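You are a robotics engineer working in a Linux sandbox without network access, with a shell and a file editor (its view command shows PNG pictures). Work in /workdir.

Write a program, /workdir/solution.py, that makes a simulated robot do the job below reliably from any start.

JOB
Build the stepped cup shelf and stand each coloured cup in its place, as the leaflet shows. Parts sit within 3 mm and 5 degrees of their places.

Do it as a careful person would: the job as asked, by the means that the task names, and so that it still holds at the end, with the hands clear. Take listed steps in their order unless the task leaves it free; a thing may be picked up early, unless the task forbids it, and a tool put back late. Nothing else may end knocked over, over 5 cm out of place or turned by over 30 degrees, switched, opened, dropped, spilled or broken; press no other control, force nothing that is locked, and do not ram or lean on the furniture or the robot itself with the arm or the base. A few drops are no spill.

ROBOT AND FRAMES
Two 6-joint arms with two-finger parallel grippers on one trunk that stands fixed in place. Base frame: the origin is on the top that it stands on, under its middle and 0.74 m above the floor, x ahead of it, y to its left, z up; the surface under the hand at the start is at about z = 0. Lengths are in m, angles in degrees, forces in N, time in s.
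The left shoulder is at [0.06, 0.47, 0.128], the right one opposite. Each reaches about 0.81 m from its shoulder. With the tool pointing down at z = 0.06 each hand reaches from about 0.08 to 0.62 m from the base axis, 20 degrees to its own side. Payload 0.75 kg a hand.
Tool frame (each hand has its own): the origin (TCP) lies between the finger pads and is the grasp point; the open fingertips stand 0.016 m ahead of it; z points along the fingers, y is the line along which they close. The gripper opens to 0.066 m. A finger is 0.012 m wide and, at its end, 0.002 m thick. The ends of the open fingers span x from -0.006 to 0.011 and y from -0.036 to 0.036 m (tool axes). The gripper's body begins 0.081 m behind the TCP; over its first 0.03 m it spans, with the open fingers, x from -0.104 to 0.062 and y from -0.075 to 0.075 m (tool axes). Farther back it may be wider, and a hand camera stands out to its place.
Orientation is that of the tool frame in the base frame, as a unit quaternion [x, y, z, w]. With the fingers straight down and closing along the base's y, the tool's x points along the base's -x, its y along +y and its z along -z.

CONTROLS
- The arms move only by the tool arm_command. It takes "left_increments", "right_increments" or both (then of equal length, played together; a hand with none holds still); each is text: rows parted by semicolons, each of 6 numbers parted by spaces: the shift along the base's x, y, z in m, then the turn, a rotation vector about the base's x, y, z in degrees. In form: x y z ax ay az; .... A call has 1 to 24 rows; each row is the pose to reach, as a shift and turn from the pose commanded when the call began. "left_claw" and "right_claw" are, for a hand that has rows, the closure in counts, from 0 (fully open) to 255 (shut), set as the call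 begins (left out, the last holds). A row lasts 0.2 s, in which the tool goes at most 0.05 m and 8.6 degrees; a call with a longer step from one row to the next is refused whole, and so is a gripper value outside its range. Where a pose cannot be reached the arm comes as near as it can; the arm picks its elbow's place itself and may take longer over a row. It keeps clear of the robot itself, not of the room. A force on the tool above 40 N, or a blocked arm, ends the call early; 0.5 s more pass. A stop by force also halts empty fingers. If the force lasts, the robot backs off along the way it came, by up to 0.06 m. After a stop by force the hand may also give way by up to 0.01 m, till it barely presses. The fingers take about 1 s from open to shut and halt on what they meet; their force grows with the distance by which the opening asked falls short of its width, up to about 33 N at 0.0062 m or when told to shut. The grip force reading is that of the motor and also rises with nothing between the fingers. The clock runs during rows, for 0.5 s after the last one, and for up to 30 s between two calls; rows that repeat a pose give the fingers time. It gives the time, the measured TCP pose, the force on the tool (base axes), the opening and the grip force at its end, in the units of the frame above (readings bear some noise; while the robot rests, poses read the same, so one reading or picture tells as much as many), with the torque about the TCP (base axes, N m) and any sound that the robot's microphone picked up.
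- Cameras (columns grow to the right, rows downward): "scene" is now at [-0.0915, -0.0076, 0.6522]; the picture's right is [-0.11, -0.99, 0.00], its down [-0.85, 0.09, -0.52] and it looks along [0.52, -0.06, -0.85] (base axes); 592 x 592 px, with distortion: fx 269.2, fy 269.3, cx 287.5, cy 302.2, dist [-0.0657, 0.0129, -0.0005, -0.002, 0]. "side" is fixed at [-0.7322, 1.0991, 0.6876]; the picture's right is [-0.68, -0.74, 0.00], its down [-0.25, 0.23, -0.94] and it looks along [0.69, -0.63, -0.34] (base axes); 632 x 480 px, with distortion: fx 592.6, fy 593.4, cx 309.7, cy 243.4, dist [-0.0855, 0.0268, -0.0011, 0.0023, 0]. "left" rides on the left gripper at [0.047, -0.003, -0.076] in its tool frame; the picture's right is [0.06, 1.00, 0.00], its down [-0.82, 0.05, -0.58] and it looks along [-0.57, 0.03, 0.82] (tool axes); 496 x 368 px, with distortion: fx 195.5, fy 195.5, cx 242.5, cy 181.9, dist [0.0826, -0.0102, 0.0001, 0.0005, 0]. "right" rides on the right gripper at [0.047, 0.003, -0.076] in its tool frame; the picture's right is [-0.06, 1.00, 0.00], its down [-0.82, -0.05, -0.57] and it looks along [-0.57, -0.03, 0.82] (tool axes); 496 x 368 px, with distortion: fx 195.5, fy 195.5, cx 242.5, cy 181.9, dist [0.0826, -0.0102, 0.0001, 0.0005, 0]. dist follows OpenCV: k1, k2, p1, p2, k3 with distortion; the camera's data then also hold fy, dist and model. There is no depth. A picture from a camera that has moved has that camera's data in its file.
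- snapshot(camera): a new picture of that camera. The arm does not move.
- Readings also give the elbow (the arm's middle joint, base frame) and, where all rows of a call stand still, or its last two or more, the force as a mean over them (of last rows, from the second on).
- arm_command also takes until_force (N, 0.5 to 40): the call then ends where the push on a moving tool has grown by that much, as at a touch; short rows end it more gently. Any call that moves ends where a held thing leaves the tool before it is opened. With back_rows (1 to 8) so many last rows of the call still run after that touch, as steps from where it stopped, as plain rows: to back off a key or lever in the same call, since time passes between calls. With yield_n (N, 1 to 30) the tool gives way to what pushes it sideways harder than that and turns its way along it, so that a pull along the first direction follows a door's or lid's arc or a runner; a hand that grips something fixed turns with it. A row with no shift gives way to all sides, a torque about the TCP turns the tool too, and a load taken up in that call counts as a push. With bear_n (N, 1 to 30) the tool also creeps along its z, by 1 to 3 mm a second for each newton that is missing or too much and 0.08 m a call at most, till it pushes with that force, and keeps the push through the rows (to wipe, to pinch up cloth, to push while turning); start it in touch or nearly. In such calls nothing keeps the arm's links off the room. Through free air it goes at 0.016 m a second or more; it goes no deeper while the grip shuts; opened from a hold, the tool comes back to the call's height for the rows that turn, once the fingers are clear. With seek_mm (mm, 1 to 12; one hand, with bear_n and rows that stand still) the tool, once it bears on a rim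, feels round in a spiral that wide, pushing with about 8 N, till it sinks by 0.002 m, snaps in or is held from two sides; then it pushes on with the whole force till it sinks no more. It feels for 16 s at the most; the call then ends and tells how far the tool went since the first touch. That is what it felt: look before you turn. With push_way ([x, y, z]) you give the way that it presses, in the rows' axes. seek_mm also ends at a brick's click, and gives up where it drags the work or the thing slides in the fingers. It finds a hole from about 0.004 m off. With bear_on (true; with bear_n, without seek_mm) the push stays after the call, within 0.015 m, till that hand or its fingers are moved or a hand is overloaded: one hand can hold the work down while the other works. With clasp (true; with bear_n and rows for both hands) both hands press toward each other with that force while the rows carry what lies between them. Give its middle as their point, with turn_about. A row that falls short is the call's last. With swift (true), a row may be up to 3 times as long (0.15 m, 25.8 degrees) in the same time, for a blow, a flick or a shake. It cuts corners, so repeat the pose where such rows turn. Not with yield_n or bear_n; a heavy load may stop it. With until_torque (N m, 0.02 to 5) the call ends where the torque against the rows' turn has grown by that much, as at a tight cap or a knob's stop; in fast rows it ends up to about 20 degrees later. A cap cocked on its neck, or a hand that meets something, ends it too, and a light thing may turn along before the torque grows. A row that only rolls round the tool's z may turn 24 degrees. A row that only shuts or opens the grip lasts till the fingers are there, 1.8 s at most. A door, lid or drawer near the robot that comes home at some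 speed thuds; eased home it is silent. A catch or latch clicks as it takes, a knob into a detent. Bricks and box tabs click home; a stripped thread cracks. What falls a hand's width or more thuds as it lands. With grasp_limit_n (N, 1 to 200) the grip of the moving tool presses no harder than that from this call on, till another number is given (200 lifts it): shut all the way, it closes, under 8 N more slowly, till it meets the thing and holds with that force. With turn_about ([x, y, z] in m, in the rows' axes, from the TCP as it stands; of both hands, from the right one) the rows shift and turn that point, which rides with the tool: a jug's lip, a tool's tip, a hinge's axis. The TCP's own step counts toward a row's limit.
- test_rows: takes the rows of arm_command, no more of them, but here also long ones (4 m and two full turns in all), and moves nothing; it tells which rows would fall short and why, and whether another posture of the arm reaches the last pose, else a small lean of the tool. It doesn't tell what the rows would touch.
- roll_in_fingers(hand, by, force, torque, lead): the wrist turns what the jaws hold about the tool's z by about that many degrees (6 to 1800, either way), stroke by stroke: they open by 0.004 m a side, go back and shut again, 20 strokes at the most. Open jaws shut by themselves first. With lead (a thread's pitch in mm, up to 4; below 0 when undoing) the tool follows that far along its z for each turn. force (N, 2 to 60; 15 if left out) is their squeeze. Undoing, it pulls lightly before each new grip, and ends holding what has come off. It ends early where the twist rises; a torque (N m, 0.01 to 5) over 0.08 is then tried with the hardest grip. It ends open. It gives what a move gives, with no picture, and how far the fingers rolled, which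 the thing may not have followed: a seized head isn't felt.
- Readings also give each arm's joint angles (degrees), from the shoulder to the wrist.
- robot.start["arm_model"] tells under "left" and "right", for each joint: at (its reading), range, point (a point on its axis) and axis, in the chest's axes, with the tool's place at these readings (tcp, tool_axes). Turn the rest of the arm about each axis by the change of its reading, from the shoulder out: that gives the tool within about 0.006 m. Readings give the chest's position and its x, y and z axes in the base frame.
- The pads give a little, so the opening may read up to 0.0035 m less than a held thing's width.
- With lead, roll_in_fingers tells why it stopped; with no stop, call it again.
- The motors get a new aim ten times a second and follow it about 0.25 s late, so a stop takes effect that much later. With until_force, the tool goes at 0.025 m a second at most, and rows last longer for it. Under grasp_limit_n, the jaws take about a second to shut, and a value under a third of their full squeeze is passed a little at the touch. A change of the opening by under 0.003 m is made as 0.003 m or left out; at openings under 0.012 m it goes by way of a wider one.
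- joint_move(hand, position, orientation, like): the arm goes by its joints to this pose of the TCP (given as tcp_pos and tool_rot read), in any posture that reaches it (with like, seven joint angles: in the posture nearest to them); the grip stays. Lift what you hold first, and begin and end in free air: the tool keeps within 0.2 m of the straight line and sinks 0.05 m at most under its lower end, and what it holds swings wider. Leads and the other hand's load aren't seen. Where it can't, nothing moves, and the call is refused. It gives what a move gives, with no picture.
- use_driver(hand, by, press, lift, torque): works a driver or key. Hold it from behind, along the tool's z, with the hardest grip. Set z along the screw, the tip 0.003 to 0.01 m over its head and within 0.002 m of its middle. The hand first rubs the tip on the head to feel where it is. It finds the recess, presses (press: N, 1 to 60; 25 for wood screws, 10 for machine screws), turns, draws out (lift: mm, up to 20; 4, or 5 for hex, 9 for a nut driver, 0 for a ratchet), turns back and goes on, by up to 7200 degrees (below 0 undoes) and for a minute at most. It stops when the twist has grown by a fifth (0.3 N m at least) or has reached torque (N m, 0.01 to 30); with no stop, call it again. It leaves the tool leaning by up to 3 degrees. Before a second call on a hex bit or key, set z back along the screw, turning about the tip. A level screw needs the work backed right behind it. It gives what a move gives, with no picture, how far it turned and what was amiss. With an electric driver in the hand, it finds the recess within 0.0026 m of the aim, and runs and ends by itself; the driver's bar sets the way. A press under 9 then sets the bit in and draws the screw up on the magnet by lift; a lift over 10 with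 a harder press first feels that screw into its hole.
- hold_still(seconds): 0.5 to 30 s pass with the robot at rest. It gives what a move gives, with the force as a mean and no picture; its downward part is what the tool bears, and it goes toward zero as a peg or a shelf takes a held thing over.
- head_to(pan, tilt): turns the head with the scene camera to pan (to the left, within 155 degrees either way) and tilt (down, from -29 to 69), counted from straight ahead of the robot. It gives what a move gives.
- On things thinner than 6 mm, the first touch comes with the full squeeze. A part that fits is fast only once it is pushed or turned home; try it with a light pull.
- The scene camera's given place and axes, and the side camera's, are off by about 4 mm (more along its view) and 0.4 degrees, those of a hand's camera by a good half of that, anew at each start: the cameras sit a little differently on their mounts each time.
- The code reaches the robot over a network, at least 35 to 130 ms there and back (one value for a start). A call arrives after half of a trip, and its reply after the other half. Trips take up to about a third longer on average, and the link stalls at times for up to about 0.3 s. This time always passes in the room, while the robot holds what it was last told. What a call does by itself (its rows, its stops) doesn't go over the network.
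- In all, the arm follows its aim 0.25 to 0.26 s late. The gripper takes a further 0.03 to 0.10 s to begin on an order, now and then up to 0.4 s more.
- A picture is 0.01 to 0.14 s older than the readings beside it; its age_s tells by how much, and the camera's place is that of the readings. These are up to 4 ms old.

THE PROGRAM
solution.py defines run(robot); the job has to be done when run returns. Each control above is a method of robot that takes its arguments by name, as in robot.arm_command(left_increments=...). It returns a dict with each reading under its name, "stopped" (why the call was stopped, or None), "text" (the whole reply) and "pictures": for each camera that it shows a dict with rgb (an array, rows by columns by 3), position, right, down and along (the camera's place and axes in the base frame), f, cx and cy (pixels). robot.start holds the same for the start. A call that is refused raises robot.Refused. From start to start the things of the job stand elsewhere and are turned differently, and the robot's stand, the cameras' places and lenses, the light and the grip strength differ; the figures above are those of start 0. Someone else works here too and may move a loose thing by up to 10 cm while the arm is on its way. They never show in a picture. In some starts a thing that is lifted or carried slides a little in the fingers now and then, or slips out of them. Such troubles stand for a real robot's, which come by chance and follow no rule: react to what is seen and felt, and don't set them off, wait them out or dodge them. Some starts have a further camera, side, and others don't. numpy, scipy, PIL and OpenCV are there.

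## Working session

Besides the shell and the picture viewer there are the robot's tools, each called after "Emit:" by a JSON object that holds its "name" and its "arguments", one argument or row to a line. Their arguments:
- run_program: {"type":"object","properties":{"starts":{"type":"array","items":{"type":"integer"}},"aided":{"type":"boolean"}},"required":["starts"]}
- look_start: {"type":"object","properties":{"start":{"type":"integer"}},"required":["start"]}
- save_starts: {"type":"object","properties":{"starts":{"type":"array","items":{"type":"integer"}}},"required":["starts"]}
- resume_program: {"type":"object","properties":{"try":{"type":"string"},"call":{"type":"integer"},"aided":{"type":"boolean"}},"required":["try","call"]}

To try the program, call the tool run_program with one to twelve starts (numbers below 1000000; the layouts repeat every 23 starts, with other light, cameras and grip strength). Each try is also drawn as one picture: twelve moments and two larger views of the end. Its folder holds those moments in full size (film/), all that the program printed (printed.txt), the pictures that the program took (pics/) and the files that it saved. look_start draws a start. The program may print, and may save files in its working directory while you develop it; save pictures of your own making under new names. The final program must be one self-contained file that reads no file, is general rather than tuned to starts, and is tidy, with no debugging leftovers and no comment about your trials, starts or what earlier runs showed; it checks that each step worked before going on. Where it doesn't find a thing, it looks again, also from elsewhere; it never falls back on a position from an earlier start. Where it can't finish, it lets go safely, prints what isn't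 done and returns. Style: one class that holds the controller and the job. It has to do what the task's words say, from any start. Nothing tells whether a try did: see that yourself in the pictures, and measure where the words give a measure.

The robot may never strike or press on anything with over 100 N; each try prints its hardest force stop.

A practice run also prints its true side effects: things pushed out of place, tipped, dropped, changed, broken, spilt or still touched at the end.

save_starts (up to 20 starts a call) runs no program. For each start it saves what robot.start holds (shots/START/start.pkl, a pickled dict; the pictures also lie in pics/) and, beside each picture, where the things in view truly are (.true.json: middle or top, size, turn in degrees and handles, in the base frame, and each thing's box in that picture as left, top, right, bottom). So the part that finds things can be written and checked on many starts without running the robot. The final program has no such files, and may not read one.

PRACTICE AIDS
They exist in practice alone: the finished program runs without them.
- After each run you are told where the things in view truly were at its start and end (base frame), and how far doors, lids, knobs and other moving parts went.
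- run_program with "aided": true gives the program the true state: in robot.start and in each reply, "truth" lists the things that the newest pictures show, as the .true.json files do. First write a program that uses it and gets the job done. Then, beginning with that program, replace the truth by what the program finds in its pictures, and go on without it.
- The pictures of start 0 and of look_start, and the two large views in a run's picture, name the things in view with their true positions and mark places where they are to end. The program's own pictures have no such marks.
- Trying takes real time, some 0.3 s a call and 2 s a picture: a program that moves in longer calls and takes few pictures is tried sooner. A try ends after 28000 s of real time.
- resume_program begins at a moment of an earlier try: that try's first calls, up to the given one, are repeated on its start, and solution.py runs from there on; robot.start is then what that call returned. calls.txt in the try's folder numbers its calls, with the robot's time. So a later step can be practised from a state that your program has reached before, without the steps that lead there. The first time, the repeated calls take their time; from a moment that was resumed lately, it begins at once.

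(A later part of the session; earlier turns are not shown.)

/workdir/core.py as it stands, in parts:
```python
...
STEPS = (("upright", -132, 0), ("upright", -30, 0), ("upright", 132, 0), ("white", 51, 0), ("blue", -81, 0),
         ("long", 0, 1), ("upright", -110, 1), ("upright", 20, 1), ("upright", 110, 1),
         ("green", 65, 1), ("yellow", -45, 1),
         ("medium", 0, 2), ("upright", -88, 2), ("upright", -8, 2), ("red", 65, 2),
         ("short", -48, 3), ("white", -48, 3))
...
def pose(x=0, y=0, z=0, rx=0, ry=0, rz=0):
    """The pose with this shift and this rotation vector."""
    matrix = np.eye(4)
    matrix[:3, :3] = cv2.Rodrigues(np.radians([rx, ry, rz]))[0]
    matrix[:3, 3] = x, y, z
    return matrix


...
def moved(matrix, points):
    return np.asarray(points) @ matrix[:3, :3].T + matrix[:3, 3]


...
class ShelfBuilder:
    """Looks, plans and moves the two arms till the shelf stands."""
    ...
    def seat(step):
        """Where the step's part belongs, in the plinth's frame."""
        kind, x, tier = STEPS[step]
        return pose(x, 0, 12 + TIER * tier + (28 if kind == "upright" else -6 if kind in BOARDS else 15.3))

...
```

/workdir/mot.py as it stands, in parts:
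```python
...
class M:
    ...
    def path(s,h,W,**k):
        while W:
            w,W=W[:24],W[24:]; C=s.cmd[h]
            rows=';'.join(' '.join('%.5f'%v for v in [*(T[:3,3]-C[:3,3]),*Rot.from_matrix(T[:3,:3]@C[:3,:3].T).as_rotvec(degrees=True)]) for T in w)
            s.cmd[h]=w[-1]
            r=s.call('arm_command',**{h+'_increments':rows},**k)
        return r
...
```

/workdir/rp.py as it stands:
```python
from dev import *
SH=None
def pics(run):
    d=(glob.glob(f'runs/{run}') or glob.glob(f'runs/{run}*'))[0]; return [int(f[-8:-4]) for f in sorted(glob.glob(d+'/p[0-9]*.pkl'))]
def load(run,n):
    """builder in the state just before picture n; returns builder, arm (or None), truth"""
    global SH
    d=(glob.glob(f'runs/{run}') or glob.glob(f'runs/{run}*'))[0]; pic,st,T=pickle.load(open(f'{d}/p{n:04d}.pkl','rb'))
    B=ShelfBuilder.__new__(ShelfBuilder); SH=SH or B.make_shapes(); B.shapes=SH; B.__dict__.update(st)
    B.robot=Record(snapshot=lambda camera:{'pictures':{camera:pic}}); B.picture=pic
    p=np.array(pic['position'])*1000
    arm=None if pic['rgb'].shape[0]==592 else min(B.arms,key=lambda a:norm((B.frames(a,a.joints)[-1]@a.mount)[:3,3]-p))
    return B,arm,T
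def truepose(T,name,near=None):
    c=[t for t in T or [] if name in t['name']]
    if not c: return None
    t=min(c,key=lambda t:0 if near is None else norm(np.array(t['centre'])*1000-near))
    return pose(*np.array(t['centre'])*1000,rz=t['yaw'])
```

Emit:
{"name": "run_program", "arguments": {
  "starts": [107,112,113,114,115,116,117,118,119,120,121,122],
  "aided": true
}}

```text
start 107: the program ran to its end; ended at 1520 s after 734 calls; force stops 0; side effects: none; picture: runs/029_start107/film.png
truly, at the start (base frame, m): shelf plinth middle [0.302, 0.041, 0.012], turned 94.0 degrees; shelf upright middle [0.363, 0.438, 0.044], turned -82.0 degrees; shelf upright middle [0.37, 0.389, 0.044], turned -82.0 degrees; shelf upright middle [0.377, 0.339, 0.044], turned -82.0 degrees; glazed cup middle [0.187, 0.292, 0.015], turned -126.0 degrees; glazed cup middle [0.103, 0.303, 0.015], turned 111.0 degrees; long shelf board middle [0.447, -0.272, 0.015], turned -178.0 degrees; shelf upright middle [0.384, 0.29, 0.044], turned -82.0 degrees; shelf upright middle [0.451, 0.45, 0.044], turned -82.0 degrees; shelf upright middle [0.457, 0.401, 0.044], turned -82.0 degrees; glazed cup middle [0.186, -0.041, 0.015], turned -11.0 degrees; glazed cup middle [0.162, 0.031, 0.015], turned -17.0 degrees; medium shelf board middle [0.349, -0.349, 0.018], turned -3.0 degrees; shelf upright middle [0.464, 0.351, 0.044], turned -82.0 degrees; shelf upright middle [0.471, 0.302, 0.044], turned -82.0 degrees; glazed cup middle [0.118, 0.123, 0.015], turned 69.0 degrees
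truly, at the end (base frame, m): shelf plinth middle [0.204, 0.049, 0.012], turned 89.0 degrees; shelf upright middle [0.207, 0.159, 0.12], turned -91.0 degrees; shelf upright middle [0.202, -0.061, 0.12], turned 89.0 degrees; shelf upright middle [0.204, 0.019, 0.052], turned 89.0 degrees; glazed cup middle [0.203, -0.033, 0.039], turned -142.0 degrees; glazed cup middle [0.206, 0.102, 0.039], turned -23.0 degrees; long shelf board middle [0.204, 0.049, 0.086], turned 89.0 degrees; shelf upright middle [0.202, -0.083, 0.052], turned 89.0 degrees; shelf upright middle [0.205, 0.041, 0.188], turned 89.0 degrees; shelf upright middle [0.203, -0.039, 0.188], turned 89.0 degrees; glazed cup middle [0.204, 0.004, 0.107], turned -10.0 degrees; glazed cup middle [0.205, 0.115, 0.107], turned -46.0 degrees; medium shelf board middle [0.205, 0.049, 0.154], turned 89.0 degrees; shelf upright middle [0.205, 0.069, 0.12], turned 89.0 degrees; shelf upright middle [0.207, 0.181, 0.052], turned -91.0 degrees; glazed cup middle [0.206, 0.115, 0.175], turned 115.0 degrees
[97] slide shelf is not where it was
[122] make_ long and medium board have been taken for each other
[127] make_ long part lies otherwise than planned
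[293] build 3 shelf is not where it was
[545] make_ right arm has stopped short: stopped in row 6 (right hand): held thing
The shelf is built, with the cups in their places.
worst cup 2.3 wood 1.2 tilt 0 built 17
calls 734 t 1519.8

start 112: the program ran to its end; ended at 1318 s after 650 calls; force stops 0; side effects: none; picture: runs/029_start112/film.png
truly, at the start (base frame, m): shelf plinth middle [0.352, -0.029, 0.012], turned -90.0 degrees; shelf upright middle [0.396, 0.325, 0.044], turned -90.0 degrees; shelf upright middle [0.396, 0.275, 0.044], turned -90.0 degrees; shelf upright middle [0.396, 0.225, 0.044], turned -90.0 degrees; glazed cup middle [0.254, 0.026, 0.015], turned 89.0 degrees; glazed cup middle [0.293, 0.413, 0.015], turned 130.0 degrees; long shelf board middle [0.19, -0.179, 0.006], turned 85.0 degrees; shelf upright middle [0.396, 0.175, 0.044], turned -90.0 degrees; shelf upright middle [0.484, 0.325, 0.044], turned -90.0 degrees; shelf upright middle [0.484, 0.275, 0.044], turned -90.0 degrees; glazed cup middle [0.188, 0.02, 0.015], turned 1.0 degrees; glazed cup middle [0.444, 0.066, 0.015], turned -81.0 degrees; medium shelf board middle [0.482, -0.492, 0.006], turned -135.0 degrees; shelf upright middle [0.484, 0.225, 0.044], turned -90.0 degrees; shelf upright middle [0.484, 0.175, 0.044], turned -90.0 degrees; glazed cup middle [0.133, 0.308, 0.015], turned -7.0 degrees
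truly, at the end (base frame, m): shelf plinth middle [0.201, 0.033, 0.012], turned -91.0 degrees; shelf upright middle [0.2, -0.078, 0.12], turned 89.0 degrees; shelf upright middle [0.199, -0.099, 0.052], turned 89.0 degrees; shelf upright middle [0.202, 0.062, 0.052], turned 89.0 degrees; glazed cup middle [0.202, 0.113, 0.039], turned 166.0 degrees; glazed cup middle [0.201, 0.081, 0.243], turned 98.0 degrees; long shelf board middle [0.201, 0.032, 0.086], turned -91.0 degrees; shelf upright middle [0.203, 0.164, 0.052], turned -91.0 degrees; shelf upright middle [0.201, 0.041, 0.188], turned -91.0 degrees; shelf upright middle [0.202, 0.12, 0.188], turned -91.0 degrees; glazed cup middle [0.202, 0.077, 0.107], turned -2.0 degrees; glazed cup middle [0.201, -0.033, 0.107], turned -97.0 degrees; medium shelf board middle [0.201, 0.032, 0.154], turned -91.0 degrees; shelf upright middle [0.201, 0.012, 0.12], turned -91.0 degrees; shelf upright middle [0.203, 0.142, 0.12], turned -91.0 degrees; glazed cup middle [0.2, -0.033, 0.175], turned -127.0 degrees
[47] slide long part has moved
The shelf is built, with the cups in their places.
worst cup 1.4 wood 1.2 tilt 0 built 17
calls 650 t 1317.6

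start 113: the program ran to its end; ended at 1170 s after 670 calls; force stops 0; side effects: none; picture: runs/029_start113/film.png
truly, at the start (base frame, m): shelf plinth middle [0.348, 0.069, 0.012], turned -90.0 degrees; shelf upright middle [0.42, 0.445, 0.044], turned -92.0 degrees; shelf upright middle [0.419, 0.395, 0.044], turned -92.0 degrees; shelf upright middle [0.417, 0.345, 0.044], turned -92.0 degrees; glazed cup middle [0.282, 0.386, 0.015], turned 133.0 degrees; glazed cup middle [0.204, 0.31, 0.015], turned -62.0 degrees; long shelf board middle [0.408, -0.254, 0.018], turned -4.0 degrees; shelf upright middle [0.416, 0.295, 0.044], turned -92.0 degrees; shelf upright middle [0.508, 0.442, 0.044], turned -92.0 degrees; shelf upright middle [0.506, 0.392, 0.044], turned -92.0 degrees; glazed cup middle [0.211, 0.553, 0.015], turned 115.0 degrees; glazed cup middle [0.458, -0.058, 0.015], turned 100.0 degrees; medium shelf board middle [0.52, -0.441, 0.006], turned -11.0 degrees; shelf upright middle [0.505, 0.342, 0.044], turned -92.0 degrees; shelf upright middle [0.504, 0.292, 0.044], turned -92.0 degrees; glazed cup middle [0.273, 0.296, 0.015], turned 92.0 degrees
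truly, at the end (base frame, m): shelf plinth middle [0.198, 0.03, 0.012], turned -89.0 degrees; shelf upright middle [0.2, -0.08, 0.12], turned -89.0 degrees; shelf upright middle [0.196, 0.14, 0.12], turned -89.0 degrees; shelf upright middle [0.197, 0.06, 0.052], turned -89.0 degrees; glazed cup middle [0.196, 0.111, 0.039], turned 46.0 degrees; glazed cup middle [0.198, 0.077, 0.243], turned -91.0 degrees; long shelf board middle [0.198, 0.03, 0.086], turned -89.0 degrees; shelf upright middle [0.196, 0.162, 0.052], turned -89.0 degrees; shelf upright middle [0.198, 0.038, 0.188], turned -89.0 degrees; shelf upright middle [0.197, 0.118, 0.188], turned -89.0 degrees; glazed cup middle [0.197, 0.075, 0.107], turned 27.0 degrees; glazed cup middle [0.199, -0.036, 0.107], turned 130.0 degrees; medium shelf board middle [0.198, 0.03, 0.154], turned -89.0 degrees; shelf upright middle [0.199, 0.01, 0.12], turned -89.0 degrees; shelf upright middle [0.2, -0.102, 0.052], turned -89.0 degrees; glazed cup middle [0.2, -0.034, 0.175], turned 137.0 degrees
[63] slide shelf is not where it was
[435] build 9 a finger came down on something beside green part
The shelf is built, with the cups in their places.
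worst cup 1.4 wood 0.7 tilt 0 built 17
calls 670 t 1169.6

start 114: the program ran to its end; ended at 1265 s after 612 calls; force stops 0; side effects: none; picture: runs/029_start114/film.png
truly, at the start (base frame, m): shelf plinth middle [0.351, -0.121, 0.012], turned -91.0 degrees; shelf upright middle [0.396, 0.225, 0.044], turned -90.0 degrees; shelf upright middle [0.396, 0.175, 0.044], turned -90.0 degrees; shelf upright middle [0.396, 0.125, 0.044], turned -90.0 degrees; glazed cup middle [0.197, 0.326, 0.015], turned 48.0 degrees; glazed cup middle [0.41, 0.335, 0.015], turned -46.0 degrees; long shelf board middle [0.223, -0.24, 0.006], turned 97.0 degrees; shelf upright middle [0.396, 0.075, 0.044], turned -90.0 degrees; shelf upright middle [0.484, 0.225, 0.044], turned -90.0 degrees; shelf upright middle [0.484, 0.175, 0.044], turned -90.0 degrees; glazed cup middle [0.168, -0.045, 0.015], turned 25.0 degrees; glazed cup middle [0.224, 0.073, 0.015], turned 17.0 degrees; medium shelf board middle [0.459, -0.586, 0.006], turned 89.0 degrees; shelf upright middle [0.484, 0.125, 0.044], turned -90.0 degrees; shelf upright middle [0.484, 0.075, 0.044], turned -90.0 degrees; glazed cup middle [0.275, 0.17, 0.015], turned -101.0 degrees
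truly, at the end (base frame, m): shelf plinth middle [0.178, 0.027, 0.012], turned -89.0 degrees; shelf upright middle [0.177, 0.137, 0.12], turned 91.0 degrees; shelf upright middle [0.179, -0.105, 0.052], turned 91.0 degrees; shelf upright middle [0.178, 0.057, 0.052], turned 91.0 degrees; glazed cup middle [0.177, 0.108, 0.039], turned 23.0 degrees; glazed cup middle [0.178, 0.075, 0.243], turned -107.0 degrees; long shelf board middle [0.178, 0.027, 0.086], turned -89.0 degrees; shelf upright middle [0.176, 0.159, 0.052], turned 91.0 degrees; shelf upright middle [0.178, 0.035, 0.188], turned -89.0 degrees; shelf upright middle [0.177, 0.115, 0.188], turned -89.0 degrees; glazed cup middle [0.177, 0.072, 0.107], turned 85.0 degrees; glazed cup middle [0.179, -0.038, 0.107], turned 2.0 degrees; medium shelf board middle [0.178, 0.027, 0.154], turned -89.0 degrees; shelf upright middle [0.18, -0.083, 0.12], turned -89.0 degrees; shelf upright middle [0.178, 0.007, 0.12], turned -89.0 degrees; glazed cup middle [0.179, -0.038, 0.175], turned -41.0 degrees
The shelf is built, with the cups in their places.
worst cup 0.7 wood 0.7 tilt 0 built 17
calls 612 t 1264.7

start 115: the program ran to its end; ended at 1085 s after 515 calls; force stops 0; side effects: none; picture: runs/029_start115/film.png
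truly, at the start (base frame, m): shelf plinth middle [0.257, -0.046, 0.012], turned 2.0 degrees; shelf upright middle [0.423, 0.333, 0.044], turned -93.0 degrees; shelf upright middle [0.42, 0.283, 0.044], turned -93.0 degrees; shelf upright middle [0.417, 0.234, 0.044], turned -93.0 degrees; glazed cup middle [0.085, 0.06, 0.015], turned -143.0 degrees; glazed cup middle [0.319, 0.189, 0.015], turned -2.0 degrees; long shelf board middle [0.399, -0.362, 0.018], turned -4.0 degrees; shelf upright middle [0.414, 0.184, 0.044], turned -93.0 degrees; shelf upright middle [0.511, 0.328, 0.044], turned -93.0 degrees; shelf upright middle [0.508, 0.278, 0.044], turned -93.0 degrees; glazed cup middle [0.333, 0.375, 0.015], turned -89.0 degrees; glazed cup middle [0.291, 0.102, 0.015], turned -134.0 degrees; medium shelf board middle [0.409, -0.549, 0.013], turned 109.0 degrees; shelf upright middle [0.505, 0.228, 0.044], turned -93.0 degrees; shelf upright middle [0.502, 0.178, 0.044], turned -93.0 degrees; glazed cup middle [0.13, 0.292, 0.015], turned -81.0 degrees
truly, at the end (base frame, m): shelf plinth middle [0.183, 0.023, 0.012], turned -90.0 degrees; shelf upright middle [0.184, -0.087, 0.12], turned -90.0 degrees; shelf upright middle [0.184, -0.109, 0.052], turned -90.0 degrees; shelf upright middle [0.183, 0.053, 0.052], turned -90.0 degrees; glazed cup middle [0.182, 0.104, 0.039], turned -23.0 degrees; glazed cup middle [0.184, 0.071, 0.243], turned -32.0 degrees; long shelf board middle [0.183, 0.023, 0.086], turned -90.0 degrees; shelf upright middle [0.183, 0.155, 0.052], turned -90.0 degrees; shelf upright middle [0.184, 0.031, 0.188], turned -90.0 degrees; shelf upright middle [0.183, 0.111, 0.188], turned -90.0 degrees; glazed cup middle [0.183, 0.068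, 0.107], turned -163.0 degrees; glazed cup middle [0.184, -0.043, 0.107], turned 167.0 degrees; medium shelf board middle [0.183, 0.023, 0.154], turned -90.0 degrees; shelf upright middle [0.183, 0.003, 0.12], turned -90.0 degrees; shelf upright middle [0.183, 0.133, 0.12], turned -90.0 degrees; glazed cup middle [0.184, -0.043, 0.175], turned 172.0 degrees
[165] build 4 blue part has moved
The shelf is built, with the cups in their places.
worst cup 1.3 wood 1.0 tilt 0 built 17
calls 515 t 1085.0

start 116: the program ran to its end; ended at 1333 s after 710 calls; force stops 0; side effects: none; picture: runs/029_start116/film.png
truly, at the start (base frame, m): shelf plinth middle [0.32, -0.027, 0.012], turned -92.0 degrees; shelf upright middle [0.395, 0.34, 0.044], turned -87.0 degrees; shelf upright middle [0.397, 0.29, 0.044], turned -87.0 degrees; shelf upright middle [0.4, 0.24, 0.044], turned -87.0 degrees; glazed cup middle [0.604, 0.291, 0.015], turned 127.0 degrees; glazed cup middle [0.171, 0.091, 0.015], turned -159.0 degrees; long shelf board middle [0.158, -0.131, 0.006], turned -95.0 degrees; shelf upright middle [0.403, 0.19, 0.044], turned -87.0 degrees; shelf upright middle [0.482, 0.345, 0.044], turned -87.0 degrees; shelf upright middle [0.485, 0.295, 0.044], turned -87.0 degrees; glazed cup middle [0.268, 0.414, 0.015], turned 25.0 degrees; glazed cup middle [0.451, 0.027, 0.015], turned 59.0 degrees; medium shelf board middle [0.219, -0.43, 0.006], turned -93.0 degrees; shelf upright middle [0.488, 0.245, 0.044], turned -87.0 degrees; shelf upright middle [0.491, 0.195, 0.044], turned -87.0 degrees; glazed cup middle [0.22, 0.233, 0.015], turned 131.0 degrees
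truly, at the end (base frame, m): shelf plinth middle [0.219, 0.031, 0.012], turned -83.0 degrees; shelf upright middle [0.233, -0.079, 0.12], turned -83.0 degrees; shelf upright middle [0.236, -0.1, 0.052], turned 97.0 degrees; shelf upright middle [0.216, 0.061, 0.052], turned -83.0 degrees; glazed cup middle [0.21, 0.11, 0.039], turned 72.0 degrees; glazed cup middle [0.226, -0.02, 0.039], turned 176.0 degrees; long shelf board middle [0.22, 0.031, 0.086], turned -83.0 degrees; shelf upright middle [0.204, 0.162, 0.052], turned 97.0 degrees; shelf upright middle [0.219, 0.038, 0.188], turned -83.0 degrees; shelf upright middle [0.21, 0.118, 0.188], turned -83.0 degrees; glazed cup middle [0.214, 0.076, 0.107], turned -31.0 degrees; glazed cup middle [0.228, -0.034, 0.107], turned 24.0 degrees; medium shelf board middle [0.22, 0.03, 0.154], turned -83.0 degrees; shelf upright middle [0.222, 0.011, 0.12], turned -83.0 degrees; shelf upright middle [0.207, 0.14, 0.12], turned -83.0 degrees; glazed cup middle [0.227, -0.035, 0.175], turned 109.0 degrees
The shelf is built, with the cups in their places.
worst cup 1.6 wood 1.5 tilt 0 built 17
calls 710 t 1332.5

start 117: the program ran to its end; ended at 1167 s after 583 calls; force stops 0; side effects: none; picture: runs/029_start117/film.png
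truly, at the start (base frame, m): shelf plinth middle [0.34, -0.05, 0.012], turned -90.0 degrees; shelf upright middle [0.419, 0.323, 0.044], turned -90.0 degrees; shelf upright middle [0.419, 0.273, 0.044], turned -90.0 degrees; shelf upright middle [0.42, 0.223, 0.044], turned -90.0 degrees; glazed cup middle [0.214, 0.182, 0.015], turned 175.0 degrees; glazed cup middle [-0.006, 0.097, 0.015], turned -128.0 degrees; long shelf board middle [0.381, -0.35, 0.018], turned -5.0 degrees; shelf upright middle [0.42, 0.173, 0.044], turned -90.0 degrees; shelf upright middle [0.507, 0.323, 0.044], turned -90.0 degrees; shelf upright middle [0.507, 0.273, 0.044], turned -90.0 degrees; glazed cup middle [0.162, 0.079, 0.015], turned 103.0 degrees; glazed cup middle [0.288, 0.193, 0.015], turned -131.0 degrees; medium shelf board middle [0.283, -0.567, 0.006], turned 19.0 degrees; shelf upright middle [0.508, 0.223, 0.044], turned -90.0 degrees; shelf upright middle [0.508, 0.173, 0.044], turned -90.0 degrees; glazed cup middle [0.45, 0.032, 0.015], turned 71.0 degrees
truly, at the end (base frame, m): shelf plinth middle [0.191, 0.028, 0.012], turned -88.0 degrees; shelf upright middle [0.195, -0.082, 0.12], turned 93.0 degrees; shelf upright middle [0.196, -0.104, 0.052], turned 93.0 degrees; shelf upright middle [0.189, 0.058, 0.052], turned 92.0 degrees; glazed cup middle [0.187, 0.11, 0.039], turned 164.0 degrees; glazed cup middle [0.191, -0.024, 0.039], turned -79.0 degrees; long shelf board middle [0.19, 0.028, 0.086], turned -87.0 degrees; shelf upright middle [0.185, 0.16, 0.052], turned 93.0 degrees; shelf upright middle [0.189, 0.035, 0.188], turned -87.0 degrees; shelf upright middle [0.186, 0.115, 0.188], turned -88.0 degrees; glazed cup middle [0.188, 0.072, 0.107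], turned 151.0 degrees; glazed cup middle [0.193, -0.037, 0.107], turned -38.0 degrees; medium shelf board middle [0.19, 0.028, 0.154], turned -88.0 degrees; shelf upright middle [0.191, 0.008, 0.12], turned -87.0 degrees; shelf upright middle [0.185, 0.138, 0.12], turned -88.0 degrees; glazed cup middle [0.192, -0.037, 0.175], turned 29.0 degrees
The shelf is built, with the cups in their places.
worst cup 2.5 wood 1.9 tilt 0 built 17
calls 583 t 1167.0

start 118: the program ran to its end; ended at 1316 s after 996 calls; force stops 0; side effects: none; picture: runs/029_start118/film.png
truly, at the start (base frame, m): shelf plinth middle [0.312, 0.018, 0.012], turned -95.0 degrees; shelf upright middle [0.368, 0.395, 0.044], turned -103.0 degrees; shelf upright middle [0.357, 0.346, 0.044], turned -103.0 degrees; shelf upright middle [0.346, 0.297, 0.044], turned -103.0 degrees; glazed cup middle [0.15, -0.037, 0.015], turned 123.0 degrees; glazed cup middle [0.338, 0.5, 0.015], turned 109.0 degrees; long shelf board middle [0.348, -0.312, 0.018], turned 4.0 degrees; shelf upright middle [0.335, 0.249, 0.044], turned -103.0 degrees; shelf upright middle [0.454, 0.375, 0.044], turned -103.0 degrees; shelf upright middle [0.443, 0.327, 0.044], turned -103.0 degrees; glazed cup middle [0.099, 0.15, 0.015], turned 105.0 degrees; glazed cup middle [0.208, 0.415, 0.015], turned -17.0 degrees; medium shelf board middle [0.317, -0.487, 0.014], turned -127.0 degrees; shelf upright middle [0.432, 0.278, 0.044], turned -103.0 degrees; shelf upright middle [0.421, 0.229, 0.044], turned -103.0 degrees; glazed cup middle [0.06, 0.222, 0.015], turned -154.0 degrees
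truly, at the end (base frame, m): shelf plinth middle [0.207, 0.031, 0.012], turned -90.0 degrees; shelf upright middle [0.208, 0.118, 0.188], turned 90.0 degrees; shelf upright middle [0.208, 0.01, 0.12], turned 90.0 degrees; shelf upright middle [0.207, -0.102, 0.052], turned 90.0 degrees; glazed cup middle [0.207, 0.111, 0.039], turned 109.0 degrees; glazed cup middle [0.208, 0.077, 0.243], turned 34.0 degrees; long shelf board middle [0.208, 0.03, 0.086], turned -90.0 degrees; shelf upright middle [0.209, 0.162, 0.052], turned -90.0 degrees; shelf upright middle [0.208, 0.038, 0.188], turned -90.0 degrees; shelf upright middle [0.207, -0.08, 0.12], turned 90.0 degrees; glazed cup middle [0.207, 0.075, 0.107], turned 120.0 degrees; glazed cup middle [0.207, -0.035, 0.107], turned -58.0 degrees; medium shelf board middle [0.208, 0.03, 0.154], turned -90.0 degrees; shelf upright middle [0.208, 0.14, 0.12], turned 90.0 degrees; shelf upright middle [0.208, 0.06, 0.052], turned -90.0 degrees; glazed cup middle [0.207, -0.035, 0.175], turned -51.0 degrees
[84] slide shelf is not where it was
The shelf is built, with the cups in their places.
worst cup 2.1 wood 1.5 tilt 0 built 17
calls 996 t 1316.2

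start 119: the program ran to its end; ended at 1155 s after 571 calls; force stops 0; side effects: none; picture: runs/029_start119/film.png
truly, at the start (base frame, m): shelf plinth middle [0.339, -0.028, 0.012], turned -91.0 degrees; shelf upright middle [0.43, 0.325, 0.044], turned -89.0 degrees; shelf upright middle [0.431, 0.275, 0.044], turned -89.0 degrees; shelf upright middle [0.432, 0.225, 0.044], turned -89.0 degrees; glazed cup middle [0.249, 0.184, 0.015], turned 13.0 degrees; glazed cup middle [0.203, 0.101, 0.015], turned 103.0 degrees; long shelf board middle [0.435, -0.564, 0.006], turned 9.0 degrees; shelf upright middle [0.433, 0.175, 0.044], turned -89.0 degrees; shelf upright middle [0.518, 0.326, 0.044], turned -89.0 degrees; shelf upright middle [0.519, 0.276, 0.044], turned -89.0 degrees; glazed cup middle [0.456, -0.104, 0.015], turned -142.0 degrees; glazed cup middle [0.457, 0.054, 0.015], turned 32.0 degrees; medium shelf board middle [0.331, -0.247, 0.018], turned -6.0 degrees; shelf upright middle [0.52, 0.227, 0.044], turned -89.0 degrees; shelf upright middle [0.521, 0.177, 0.044], turned -89.0 degrees; glazed cup middle [0.231, 0.02, 0.015], turned 71.0 degrees
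truly, at the end (base frame, m): shelf plinth middle [0.171, 0.027, 0.012], turned -86.0 degrees; shelf upright middle [0.173, 0.007, 0.12], turned 94.0 degrees; shelf upright middle [0.18, -0.105, 0.052], turned 94.0 degrees; shelf upright middle [0.17, 0.056, 0.052], turned 94.0 degrees; glazed cup middle [0.166, 0.108, 0.039], turned 47.0 degrees; glazed cup middle [0.174, -0.026, 0.039], turned 64.0 degrees; long shelf board middle [0.172, 0.026, 0.086], turned -86.0 degrees; shelf upright middle [0.163, 0.158, 0.052], turned 94.0 degrees; shelf upright middle [0.171, 0.035, 0.188], turned -86.0 degrees; shelf upright middle [0.166, 0.115, 0.188], turned -86.0 degrees; glazed cup middle [0.169, 0.071, 0.107], turned -107.0 degrees; glazed cup middle [0.176, -0.039, 0.107], turned 3.0 degrees; medium shelf board middle [0.172, 0.027, 0.154], turned -86.0 degrees; shelf upright middle [0.179, -0.083, 0.12], turned -86.0 degrees; shelf upright middle [0.164, 0.136, 0.12], turned -86.0 degrees; glazed cup middle [0.176, -0.037, 0.175], turned 31.0 degrees
[220] build 5 long part lies otherwise than planned
The shelf is built, with the cups in their places.
worst cup 2.1 wood 1.4 tilt 0 built 17
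calls 571 t 1154.9

start 120: the program ran to its end; ended at 1172 s after 813 calls; force stops 0; side effects: none; picture: runs/029_start120/film.png
truly, at the start (base frame, m): shelf plinth middle [0.244, -0.084, 0.012], turned 39.0 degrees; shelf upright middle [0.405, 0.324, 0.044], turned -83.0 degrees; shelf upright middle [0.411, 0.274, 0.044], turned -83.0 degrees; shelf upright middle [0.417, 0.224, 0.044], turned -83.0 degrees; glazed cup middle [0.212, 0.106, 0.015], turned -17.0 degrees; glazed cup middle [0.066, 0.316, 0.015], turned 154.0 degrees; long shelf board middle [0.32, -0.375, 0.018], turned -3.0 degrees; shelf upright middle [0.422, 0.175, 0.044], turned -83.0 degrees; shelf upright middle [0.493, 0.334, 0.044], turned -83.0 degrees; shelf upright middle [0.498, 0.284, 0.044], turned -83.0 degrees; glazed cup middle [0.305, 0.125, 0.015], turned -36.0 degrees; glazed cup middle [0.183, 0.38, 0.015], turned 29.0 degrees; medium shelf board middle [0.456, -0.475, 0.013], turned 5.0 degrees; shelf upright middle [0.504, 0.234, 0.044], turned -83.0 degrees; shelf upright middle [0.51, 0.185, 0.044], turned -83.0 degrees; glazed cup middle [0.34, 0.46, 0.015], turned 56.0 degrees
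truly, at the end (base frame, m): shelf plinth middle [0.161, 0.047, 0.012], turned 90.0 degrees; shelf upright middle [0.161, -0.063, 0.12], turned 90.0 degrees; shelf upright middle [0.162, 0.179, 0.052], turned 90.0 degrees; shelf upright middle [0.161, 0.017, 0.052], turned 90.0 degrees; glazed cup middle [0.16, -0.033, 0.039], turned -34.0 degrees; glazed cup middle [0.161, 0.0, 0.243], turned 79.0 degrees; long shelf board middle [0.161, 0.047, 0.086], turned 90.0 degrees; shelf upright middle [0.16, -0.085, 0.052], turned 90.0 degrees; shelf upright middle [0.162, 0.039, 0.188], turned -90.0 degrees; shelf upright middle [0.161, -0.041, 0.188], turned -90.0 degrees; glazed cup middle [0.16, 0.002, 0.107], turned -67.0 degrees; glazed cup middle [0.161, 0.113, 0.107], turned -18.0 degrees; medium shelf board middle [0.162, 0.047, 0.154], turned 90.0 degrees; shelf upright middle [0.162, 0.157, 0.12], turned -90.0 degrees; shelf upright middle [0.161, 0.067, 0.12], turned -91.0 degrees; glazed cup middle [0.163, 0.112, 0.175], turned -21.0 degrees
The shelf is built, with the cups in their places.
worst cup 1.7 wood 1.0 tilt 0 built 17
calls 813 t 1172.0

start 121: the program ran to its end; ended at 1251 s after 583 calls; force stops 0; side effects: none; picture: runs/029_start121/film.png
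truly, at the start (base frame, m): shelf plinth middle [0.226, -0.008, 0.012], turned -13.0 degrees; shelf upright middle [0.346, 0.275, 0.044], turned -88.0 degrees; shelf upright middle [0.349, 0.225, 0.044], turned -88.0 degrees; shelf upright middle [0.351, 0.175, 0.044], turned -88.0 degrees; glazed cup middle [0.361, 0.367, 0.015], turned 111.0 degrees; glazed cup middle [0.145, 0.303, 0.015], turned 177.0 degrees; long shelf board middle [0.287, -0.308, 0.018], turned 1.0 degrees; shelf upright middle [0.353, 0.125, 0.044], turned -88.0 degrees; shelf upright middle [0.434, 0.279, 0.044], turned -88.0 degrees; shelf upright middle [0.436, 0.229, 0.044], turned -88.0 degrees; glazed cup middle [0.238, 0.199, 0.015], turned -158.0 degrees; glazed cup middle [0.651, 0.192, 0.015], turned -166.0 degrees; medium shelf board middle [0.309, -0.475, 0.018], turned 15.0 degrees; shelf upright middle [0.439, 0.179, 0.044], turned -88.0 degrees; shelf upright middle [0.441, 0.129, 0.044], turned -88.0 degrees; glazed cup middle [0.448, 0.367, 0.015], turned 11.0 degrees
truly, at the end (base frame, m): shelf plinth middle [0.168, 0.031, 0.012], turned -86.0 degrees; shelf upright middle [0.17, 0.01, 0.12], turned 94.0 degrees; shelf upright middle [0.178, -0.101, 0.052], turned 94.0 degrees; shelf upright middle [0.166, 0.06, 0.052], turned 94.0 degrees; glazed cup middle [0.163, 0.112, 0.039], turned 91.0 degrees; glazed cup middle [0.166, 0.078, 0.243], turned 166.0 degrees; long shelf board middle [0.168, 0.03, 0.086], turned -86.0 degrees; shelf upright middle [0.158, 0.162, 0.052], turned 94.0 degrees; shelf upright middle [0.168, 0.038, 0.188], turned 94.0 degrees; shelf upright middle [0.162, 0.118, 0.188], turned -86.0 degrees; glazed cup middle [0.165, 0.076, 0.107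], turned 148.0 degrees; glazed cup middle [0.174, -0.035, 0.107], turned -132.0 degrees; medium shelf board middle [0.169, 0.03, 0.154], turned -86.0 degrees; shelf upright middle [0.177, -0.08, 0.12], turned -86.0 degrees; shelf upright middle [0.16, 0.14, 0.12], turned -86.0 degrees; glazed cup middle [0.174, -0.034, 0.175], turned 0.0 degrees
[224] build 4 blue part has moved
The shelf is built, with the cups in their places.
worst cup 1.8 wood 1.5 tilt 0 built 17
calls 583 t 1250.4

start 122: the program ran to its end; ended at 1348 s after 640 calls; force stops 0; side effects: none; picture: runs/029_start122/film.png
truly, at the start (base frame, m): shelf plinth middle [0.34, -0.05, 0.012], turned -90.0 degrees; shelf upright middle [0.362, 0.306, 0.044], turned -87.0 degrees; shelf upright middle [0.364, 0.256, 0.044], turned -87.0 degrees; shelf upright middle [0.367, 0.206, 0.044], turned -87.0 degrees; glazed cup middle [0.228, 0.339, 0.015], turned 56.0 degrees; glazed cup middle [0.148, 0.092, 0.015], turned -83.0 degrees; long shelf board middle [0.235, -0.258, 0.006], turned -88.0 degrees; shelf upright middle [0.369, 0.156, 0.044], turned -87.0 degrees; shelf upright middle [0.449, 0.311, 0.044], turned -87.0 degrees; shelf upright middle [0.452, 0.261, 0.044], turned -87.0 degrees; glazed cup middle [0.359, 0.411, 0.015], turned -155.0 degrees; glazed cup middle [0.125, 0.301, 0.015], turned -96.0 degrees; medium shelf board middle [0.438, -0.502, 0.013], turned -170.0 degrees; shelf upright middle [0.454, 0.211, 0.044], turned -87.0 degrees; shelf upright middle [0.457, 0.161, 0.044], turned -87.0 degrees; glazed cup middle [0.225, -0.052, 0.015], turned -17.0 degrees
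truly, at the end (base frame, m): shelf plinth middle [0.215, 0.033, 0.012], turned -84.0 degrees; shelf upright middle [0.227, -0.077, 0.12], turned 96.0 degrees; shelf upright middle [0.229, -0.098, 0.052], turned 96.0 degrees; shelf upright middle [0.212, 0.063, 0.052], turned 96.0 degrees; glazed cup middle [0.206, 0.113, 0.039], turned 63.0 degrees; glazed cup middle [0.21, 0.081, 0.243], turned -18.0 degrees; long shelf board middle [0.215, 0.033, 0.086], turned -84.0 degrees; shelf upright middle [0.201, 0.164, 0.052], turned 96.0 degrees; shelf upright middle [0.215, 0.041, 0.188], turned 96.0 degrees; shelf upright middle [0.206, 0.12, 0.188], turned -84.0 degrees; glazed cup middle [0.21, 0.077, 0.107], turned 151.0 degrees; glazed cup middle [0.222, -0.032, 0.107], turned -105.0 degrees; medium shelf board middle [0.216, 0.033, 0.154], turned -84.0 degrees; shelf upright middle [0.218, 0.013, 0.12], turned -84.0 degrees; shelf upright middle [0.203, 0.142, 0.12], turned -84.0 degrees; glazed cup middle [0.221, -0.032, 0.175], turned 3.0 degrees
[254] build 4 blue part has moved
The shelf is built, with the cups in their places.
worst cup 1.0 wood 1.0 tilt 0 built 17
calls 640 t 1347.9
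```

```bash
cd /workdir && cat t29.py; grep -h "SITS white\|SITS blue" runs/029_start117/log.txt runs/029_start107/log.txt runs/029_start119/log.txt; grep -h CHECK runs/029_start117/log.txt
```

```text
# cups: measured seat error vs truth (shelf frame)
import re
from rp import *
np.set_printoptions(precision=1,suppress=True,floatmode='fixed')
A=[]
for d in sorted(glob.glob(f'runs/{sys.argv[1]}*')):
    L=open(d+'/log.txt').read().split('\n'); out=[]
    for i,l in enumerate(L):
        m=re.match(r'\[(\d+) \d+\] SITS (blue|red|green|yellow|white) (\w+) \[(.*)\]',l)
        if not m: continue
        n=int(m[1]); est=np.array(m[4].split(),float)
        if not glob.glob(f"{d}/p{n:04d}.pkl"): continue
        B,arm,T=load(d[5:]+"/",n)
        if not T: continue
        part=min([p for p in B.parts if p.kind==m[2] and p.step is not None],key=lambda p:norm(p.pose[:3,3]-B.tool(arm)[:3,3]))
        # plinth truth averaged with the fine yaw estimate
        P=truepose(T,'plinth')
        c=truepose(T,'cup',part.pose[:3,3])
        if P is None or norm((c-part.pose)[:3,3])>12: continue
        P=pose(*P[:3,3],rz=heading(B.plinth.pose))
        e=moved(inv(P@B.seat(part.step)),c[:3,3]); A.append(np.r_[est[:2],e[:2]])
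        out.append(f"{m[2][0]}{arm.name[0].upper()}{'' if m[3]=='True' else '!'} {est[0]:.1f},{est[1]:.1f}/{e[0]:.1f},{e[1]:.1f}")
    print(d[9:],' | '.join(out))
A=np.array(A); print(len(A),'est mean',A[:,:2].mean(0),'sd',A[:,:2].std(0),'true mean',A[:,2:].mean(0),'sd',A[:,2:].std(0),'true-est',(A[:,2:]-A[:,:2]).mean(0),(A[:,2:]-A[:,:2]).std(0))
[216 476] SITS white True [ 0.7 -0.7  0.   0.3 -0.1]
[236 515] SITS blue True [-0.9  0.4 -0.5  0.1 -0.8]
[580 1158] SITS white True [ 0.   0.7  0.1  0.1 -0.2]
[316 651] SITS white True [ 0.9 -0.6 -0.1  0.1 -0.1]
[351 703] SITS blue False [ 1.8  1.  -0.6  0.2 -0.4]
[377 754] SITS blue True [-0.8 -1.1 -0.3  0.2  0.1]
[731 1509] SITS white True [ 0.3  0.6  0.3  0.1 -0.3]
[180 405] SITS white True [ 1.3 -0.2  0.8  0.1  0.1]
[200 447] SITS blue True [-0.7  0.2 -0.3 -0.1 -0.3]
[549 1112] SITS white False [-1.8  0.6 -0.2  0.  -0. ]
[568 1144] SITS white True [ 0.3  0.4  0.5  0.4 -0.1]
[583 1167] CHECK upr[ 0.1 -0.8  0. ]t0 upr[ 0.1 -0.8  0. ]t0 upr[-0.1 -0.7  0. ]t0 cup[-1.1 -0.4 -0.3]t0 cup[ 1.  -2.3 -0.3]t0 she[-0. -1.  0.]t0 upr[-0.1 -0.2  0. ]t0 upr[ 0.9 -1.7  0. ]t0 upr[ 0.9 -1.2  0. ]t0 cup[ 0.9 -1.1 -0.3]t0 cup[ 0.  -0.8 -0.3]t0 she[-0. -1.  0.]t0 upr[-0.  -0.9  0. ]t0 upr[-0.2 -1.2  0. ]t0 cup[-0.  -1.8 -0.3]t0
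```

```bash
cd /workdir && python3 -c "
import pickle
c=pickle.load(open('runs/029_start117/calls.pkl','rb'))
for t in c[-1][3]['truth'][:4]: print(t)
"; ls runs/029_start117 | grep -v "^[ops][0-9]"; ls runs/029_start117/film; cat runs/029_start117/pics/$(ls runs/029_start117/pics | tail -1 | sed 's/png/json/') | head -c 600
```

```text
{'name': 'shelf plinth', 'centre': [0.191, 0.028, 0.012], 'size': [0.31, 0.104, 0.024], 'yaw': -88.0, 'tilt': 0, 'foot_top_z': [0.0, 0.024]}
{'name': 'shelf upright', 'centre': [0.195, -0.082, 0.12], 'size': [0.012, 0.058, 0.078], 'yaw': 93.0, 'tilt': 0, 'foot_top_z': [0.081, 0.159]}
{'name': 'shelf upright', 'centre': [0.196, -0.104, 0.052], 'size': [0.012, 0.058, 0.078], 'yaw': 93.0, 'tilt': 0, 'foot_top_z': [0.013, 0.091]}
{'name': 'shelf upright', 'centre': [0.189, 0.058, 0.052], 'size': [0.012, 0.058, 0.078], 'yaw': 92.0, 'tilt': 0, 'foot_top_z': [0.013, 0.091]}
calls.pkl
calls.txt
film
film.png
log.txt
pics
printed.txt
solution.py
00_0s.png
01_45s.png
02_96s.png
03_140s.png
04_205s.png
05_296s.png
06_380s.png
07_533s.png
08_742s.png
09_916s.png
10_1074s.png
11_1167s.png
{"position": [-0.0878, -0.0102, 0.6567], "right": [-0.1399, -0.9902, 0.0], "down": [-0.8102, 0.1145, -0.5749], "along": [0.5692, -0.0804, -0.8182], "f": 264.6, "cx": 287.5, "cy": 302.2, "fy": 264.7, "dist": [-0.0657, 0.0129, -0.0005, -0.002, 0], "model": "radial", "age_s": 0.093}
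```

```bash
cd /workdir && cat > t59.py <<'EOF'
# final cup errors by step, the shelf's frame fitted to all wooden parts
from rp import *
from scipy.optimize import least_squares
seats=np.array([ShelfBuilder.seat(i)[:3,3] for i in range(len(STEPS))]+[(0,0,0)])
E={}
for d in sorted(sum((glob.glob(f'runs/{r}*') for r in sys.argv[1:]),[])):
    if not os.path.exists(d+'/calls.pkl'): continue
    c=pickle.load(open(d+'/calls.pkl','rb')); T=c[-1][3].get('truth')
    if not T: continue
    P=truepose(T,'plinth')
    if P is None: continue
    C=np.array([t['centre'] for t in T])*1000; cup=np.array(['cup' in t['name'] for t in T])
    def errs(P):
        L=moved(inv(P),C); k=norm(L[:,None]-seats,axis=2).argmin(1); return k,L-seats[k]
    P=min((P,P@pose(rz=180)),key=lambda P:norm(errs(P)[1]))
    x=least_squares(lambda x:errs(P@pose(x[0],x[1],rz=x[2]))[1][~cup,:2].ravel(),[0,0,0]).x
    k,e=errs(P@pose(x[0],x[1],rz=x[2]))
    for kk,ee,cc in zip(k,e,cup): E.setdefault(kk,[]).append(np.r_[ee[:2],np.sign(P[1,0])])
    w=norm(e[cup,:2],axis=1)
    if w.max()>1.8: print(d[5:],'step',k[cup][w.argmax()],e[cup][w.argmax()])
for k in sorted(E):
    a=np.array(E[k]); s=a[:,2:]; a=a[:,:2]
    print(k,(STEPS+(('plinth',),))[k][0],len(a),'mean',a.mean(0),'base-mean',(a*s).mean(0),'sd',a.std(0),'max %.1f'%norm(a,axis=1).max())
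EOF
python3 t59.py 025 026 027 029
```

```text
029_start107 step 3 [ 2.02 -0.38 -0.3 ]
029_start119 step 3 [ 1.7 -1.1 -0.3]
0 upright 39 mean [-0.02 -0.05] base-mean [0.18 0.12] sd [0.36 0.34] max 0.8
1 upright 39 mean [-0.02 -0.03] base-mean [0.14 0.07] sd [0.35 0.34] max 0.9
2 upright 39 mean [-0.04 -0.13] base-mean [0.18 0.11] sd [0.35 0.28] max 0.8
3 white 17 mean [ 0.12 -0.41] base-mean [0.12 0.2 ] sd [0.78 0.61] max 2.1
4 blue 39 mean [-0.16 -0.16] base-mean [0.38 0.34] sd [0.7  0.65] max 1.6
5 long 39 mean [ 0.02 -0.06] base-mean [-0.05  0.13] sd [0.27 0.28] max 0.8
6 upright 39 mean [ 0.03 -0.  ] base-mean [-0.13 -0.  ] sd [0.28 0.28] max 0.8
7 upright 39 mean [0.05 0.07] base-mean [-0.13 -0.04] sd [0.26 0.31] max 0.7
8 upright 39 mean [0.13 0.14] base-mean [-0.15 -0.14] sd [0.26 0.24] max 0.7
9 green 39 mean [0.07 0.13] base-mean [ 0.   -0.04] sd [0.74 0.44] max 1.6
10 yellow 39 mean [-0.05  0.  ] base-mean [0.01 0.06] sd [0.48 0.44] max 1.1
11 medium 39 mean [0.01 0.07] base-mean [-0.14 -0.15] sd [0.29 0.35] max 0.9
12 upright 39 mean [-0.01  0.07] base-mean [-0.14 -0.21] sd [0.36 0.43] max 1.0
13 upright 39 mean [0.02 0.11] base-mean [-0.15 -0.21] sd [0.39 0.43] max 1.2
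14 red 39 mean [-0.08  0.08] base-mean [ 0.16 -0.14] sd [0.67 0.61] max 1.6
16 white 22 mean [-0.03  0.35] base-mean [ 0.06 -0.38] sd [0.64 0.73] max 1.8
17 plinth 39 mean [-0.16 -0.2 ] base-mean [0.39 0.33] sd [0.5  0.48] max 1.2
```

View /workdir/start0/pics/000_scene.png

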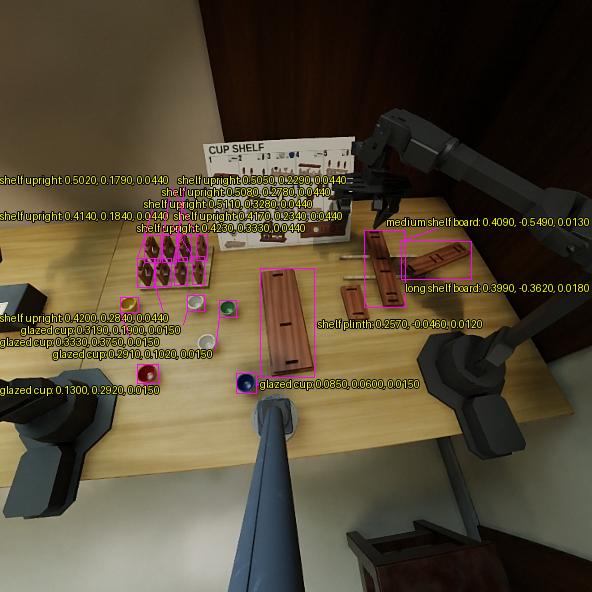

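View /workdir/runs/029_start107/film.png

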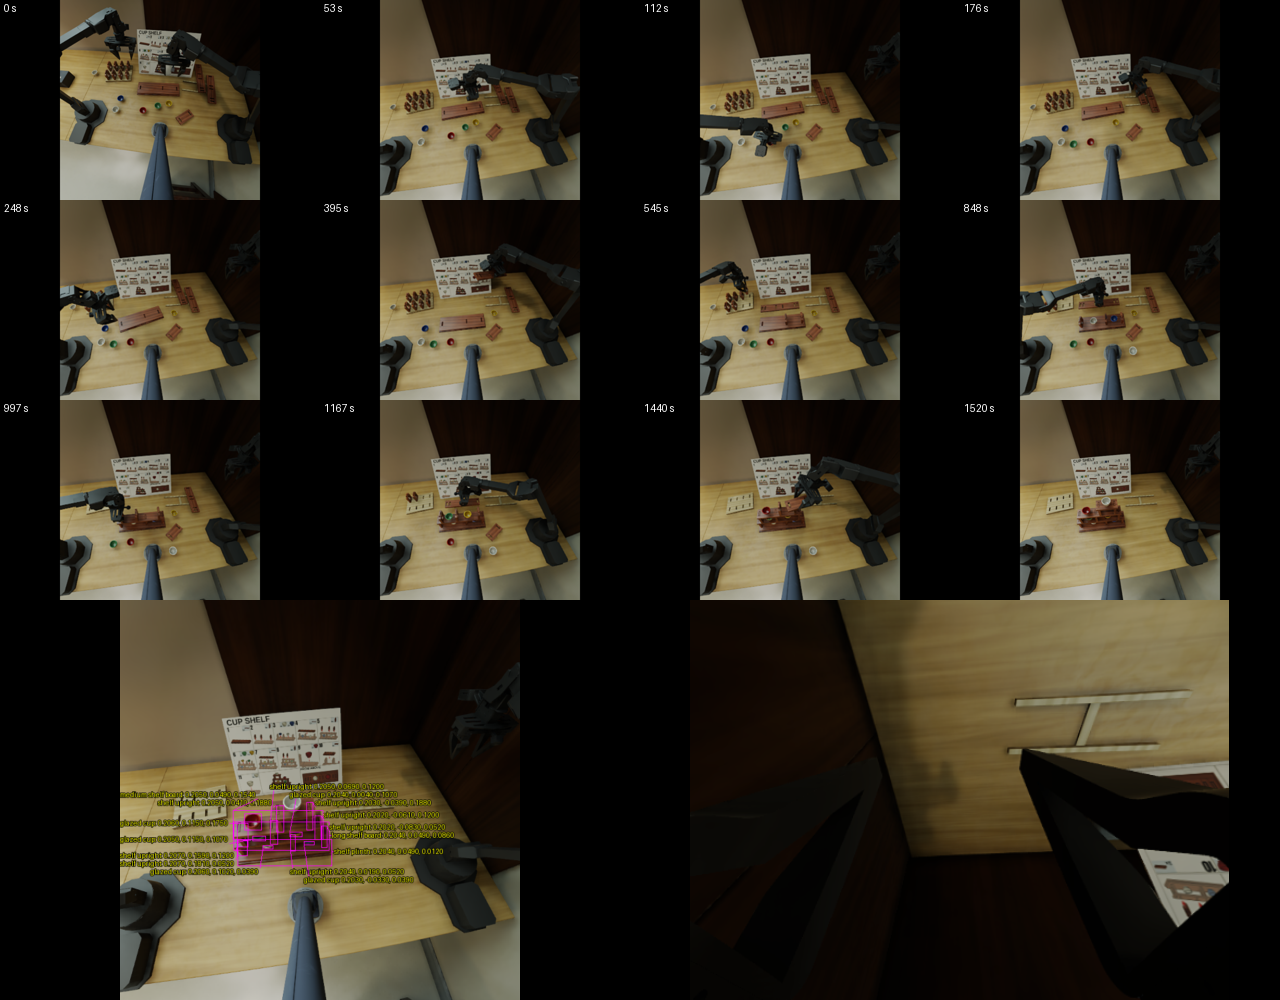

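```bash
cd /workdir; ls v | grep -i leaf
```

```text
(no output)
```

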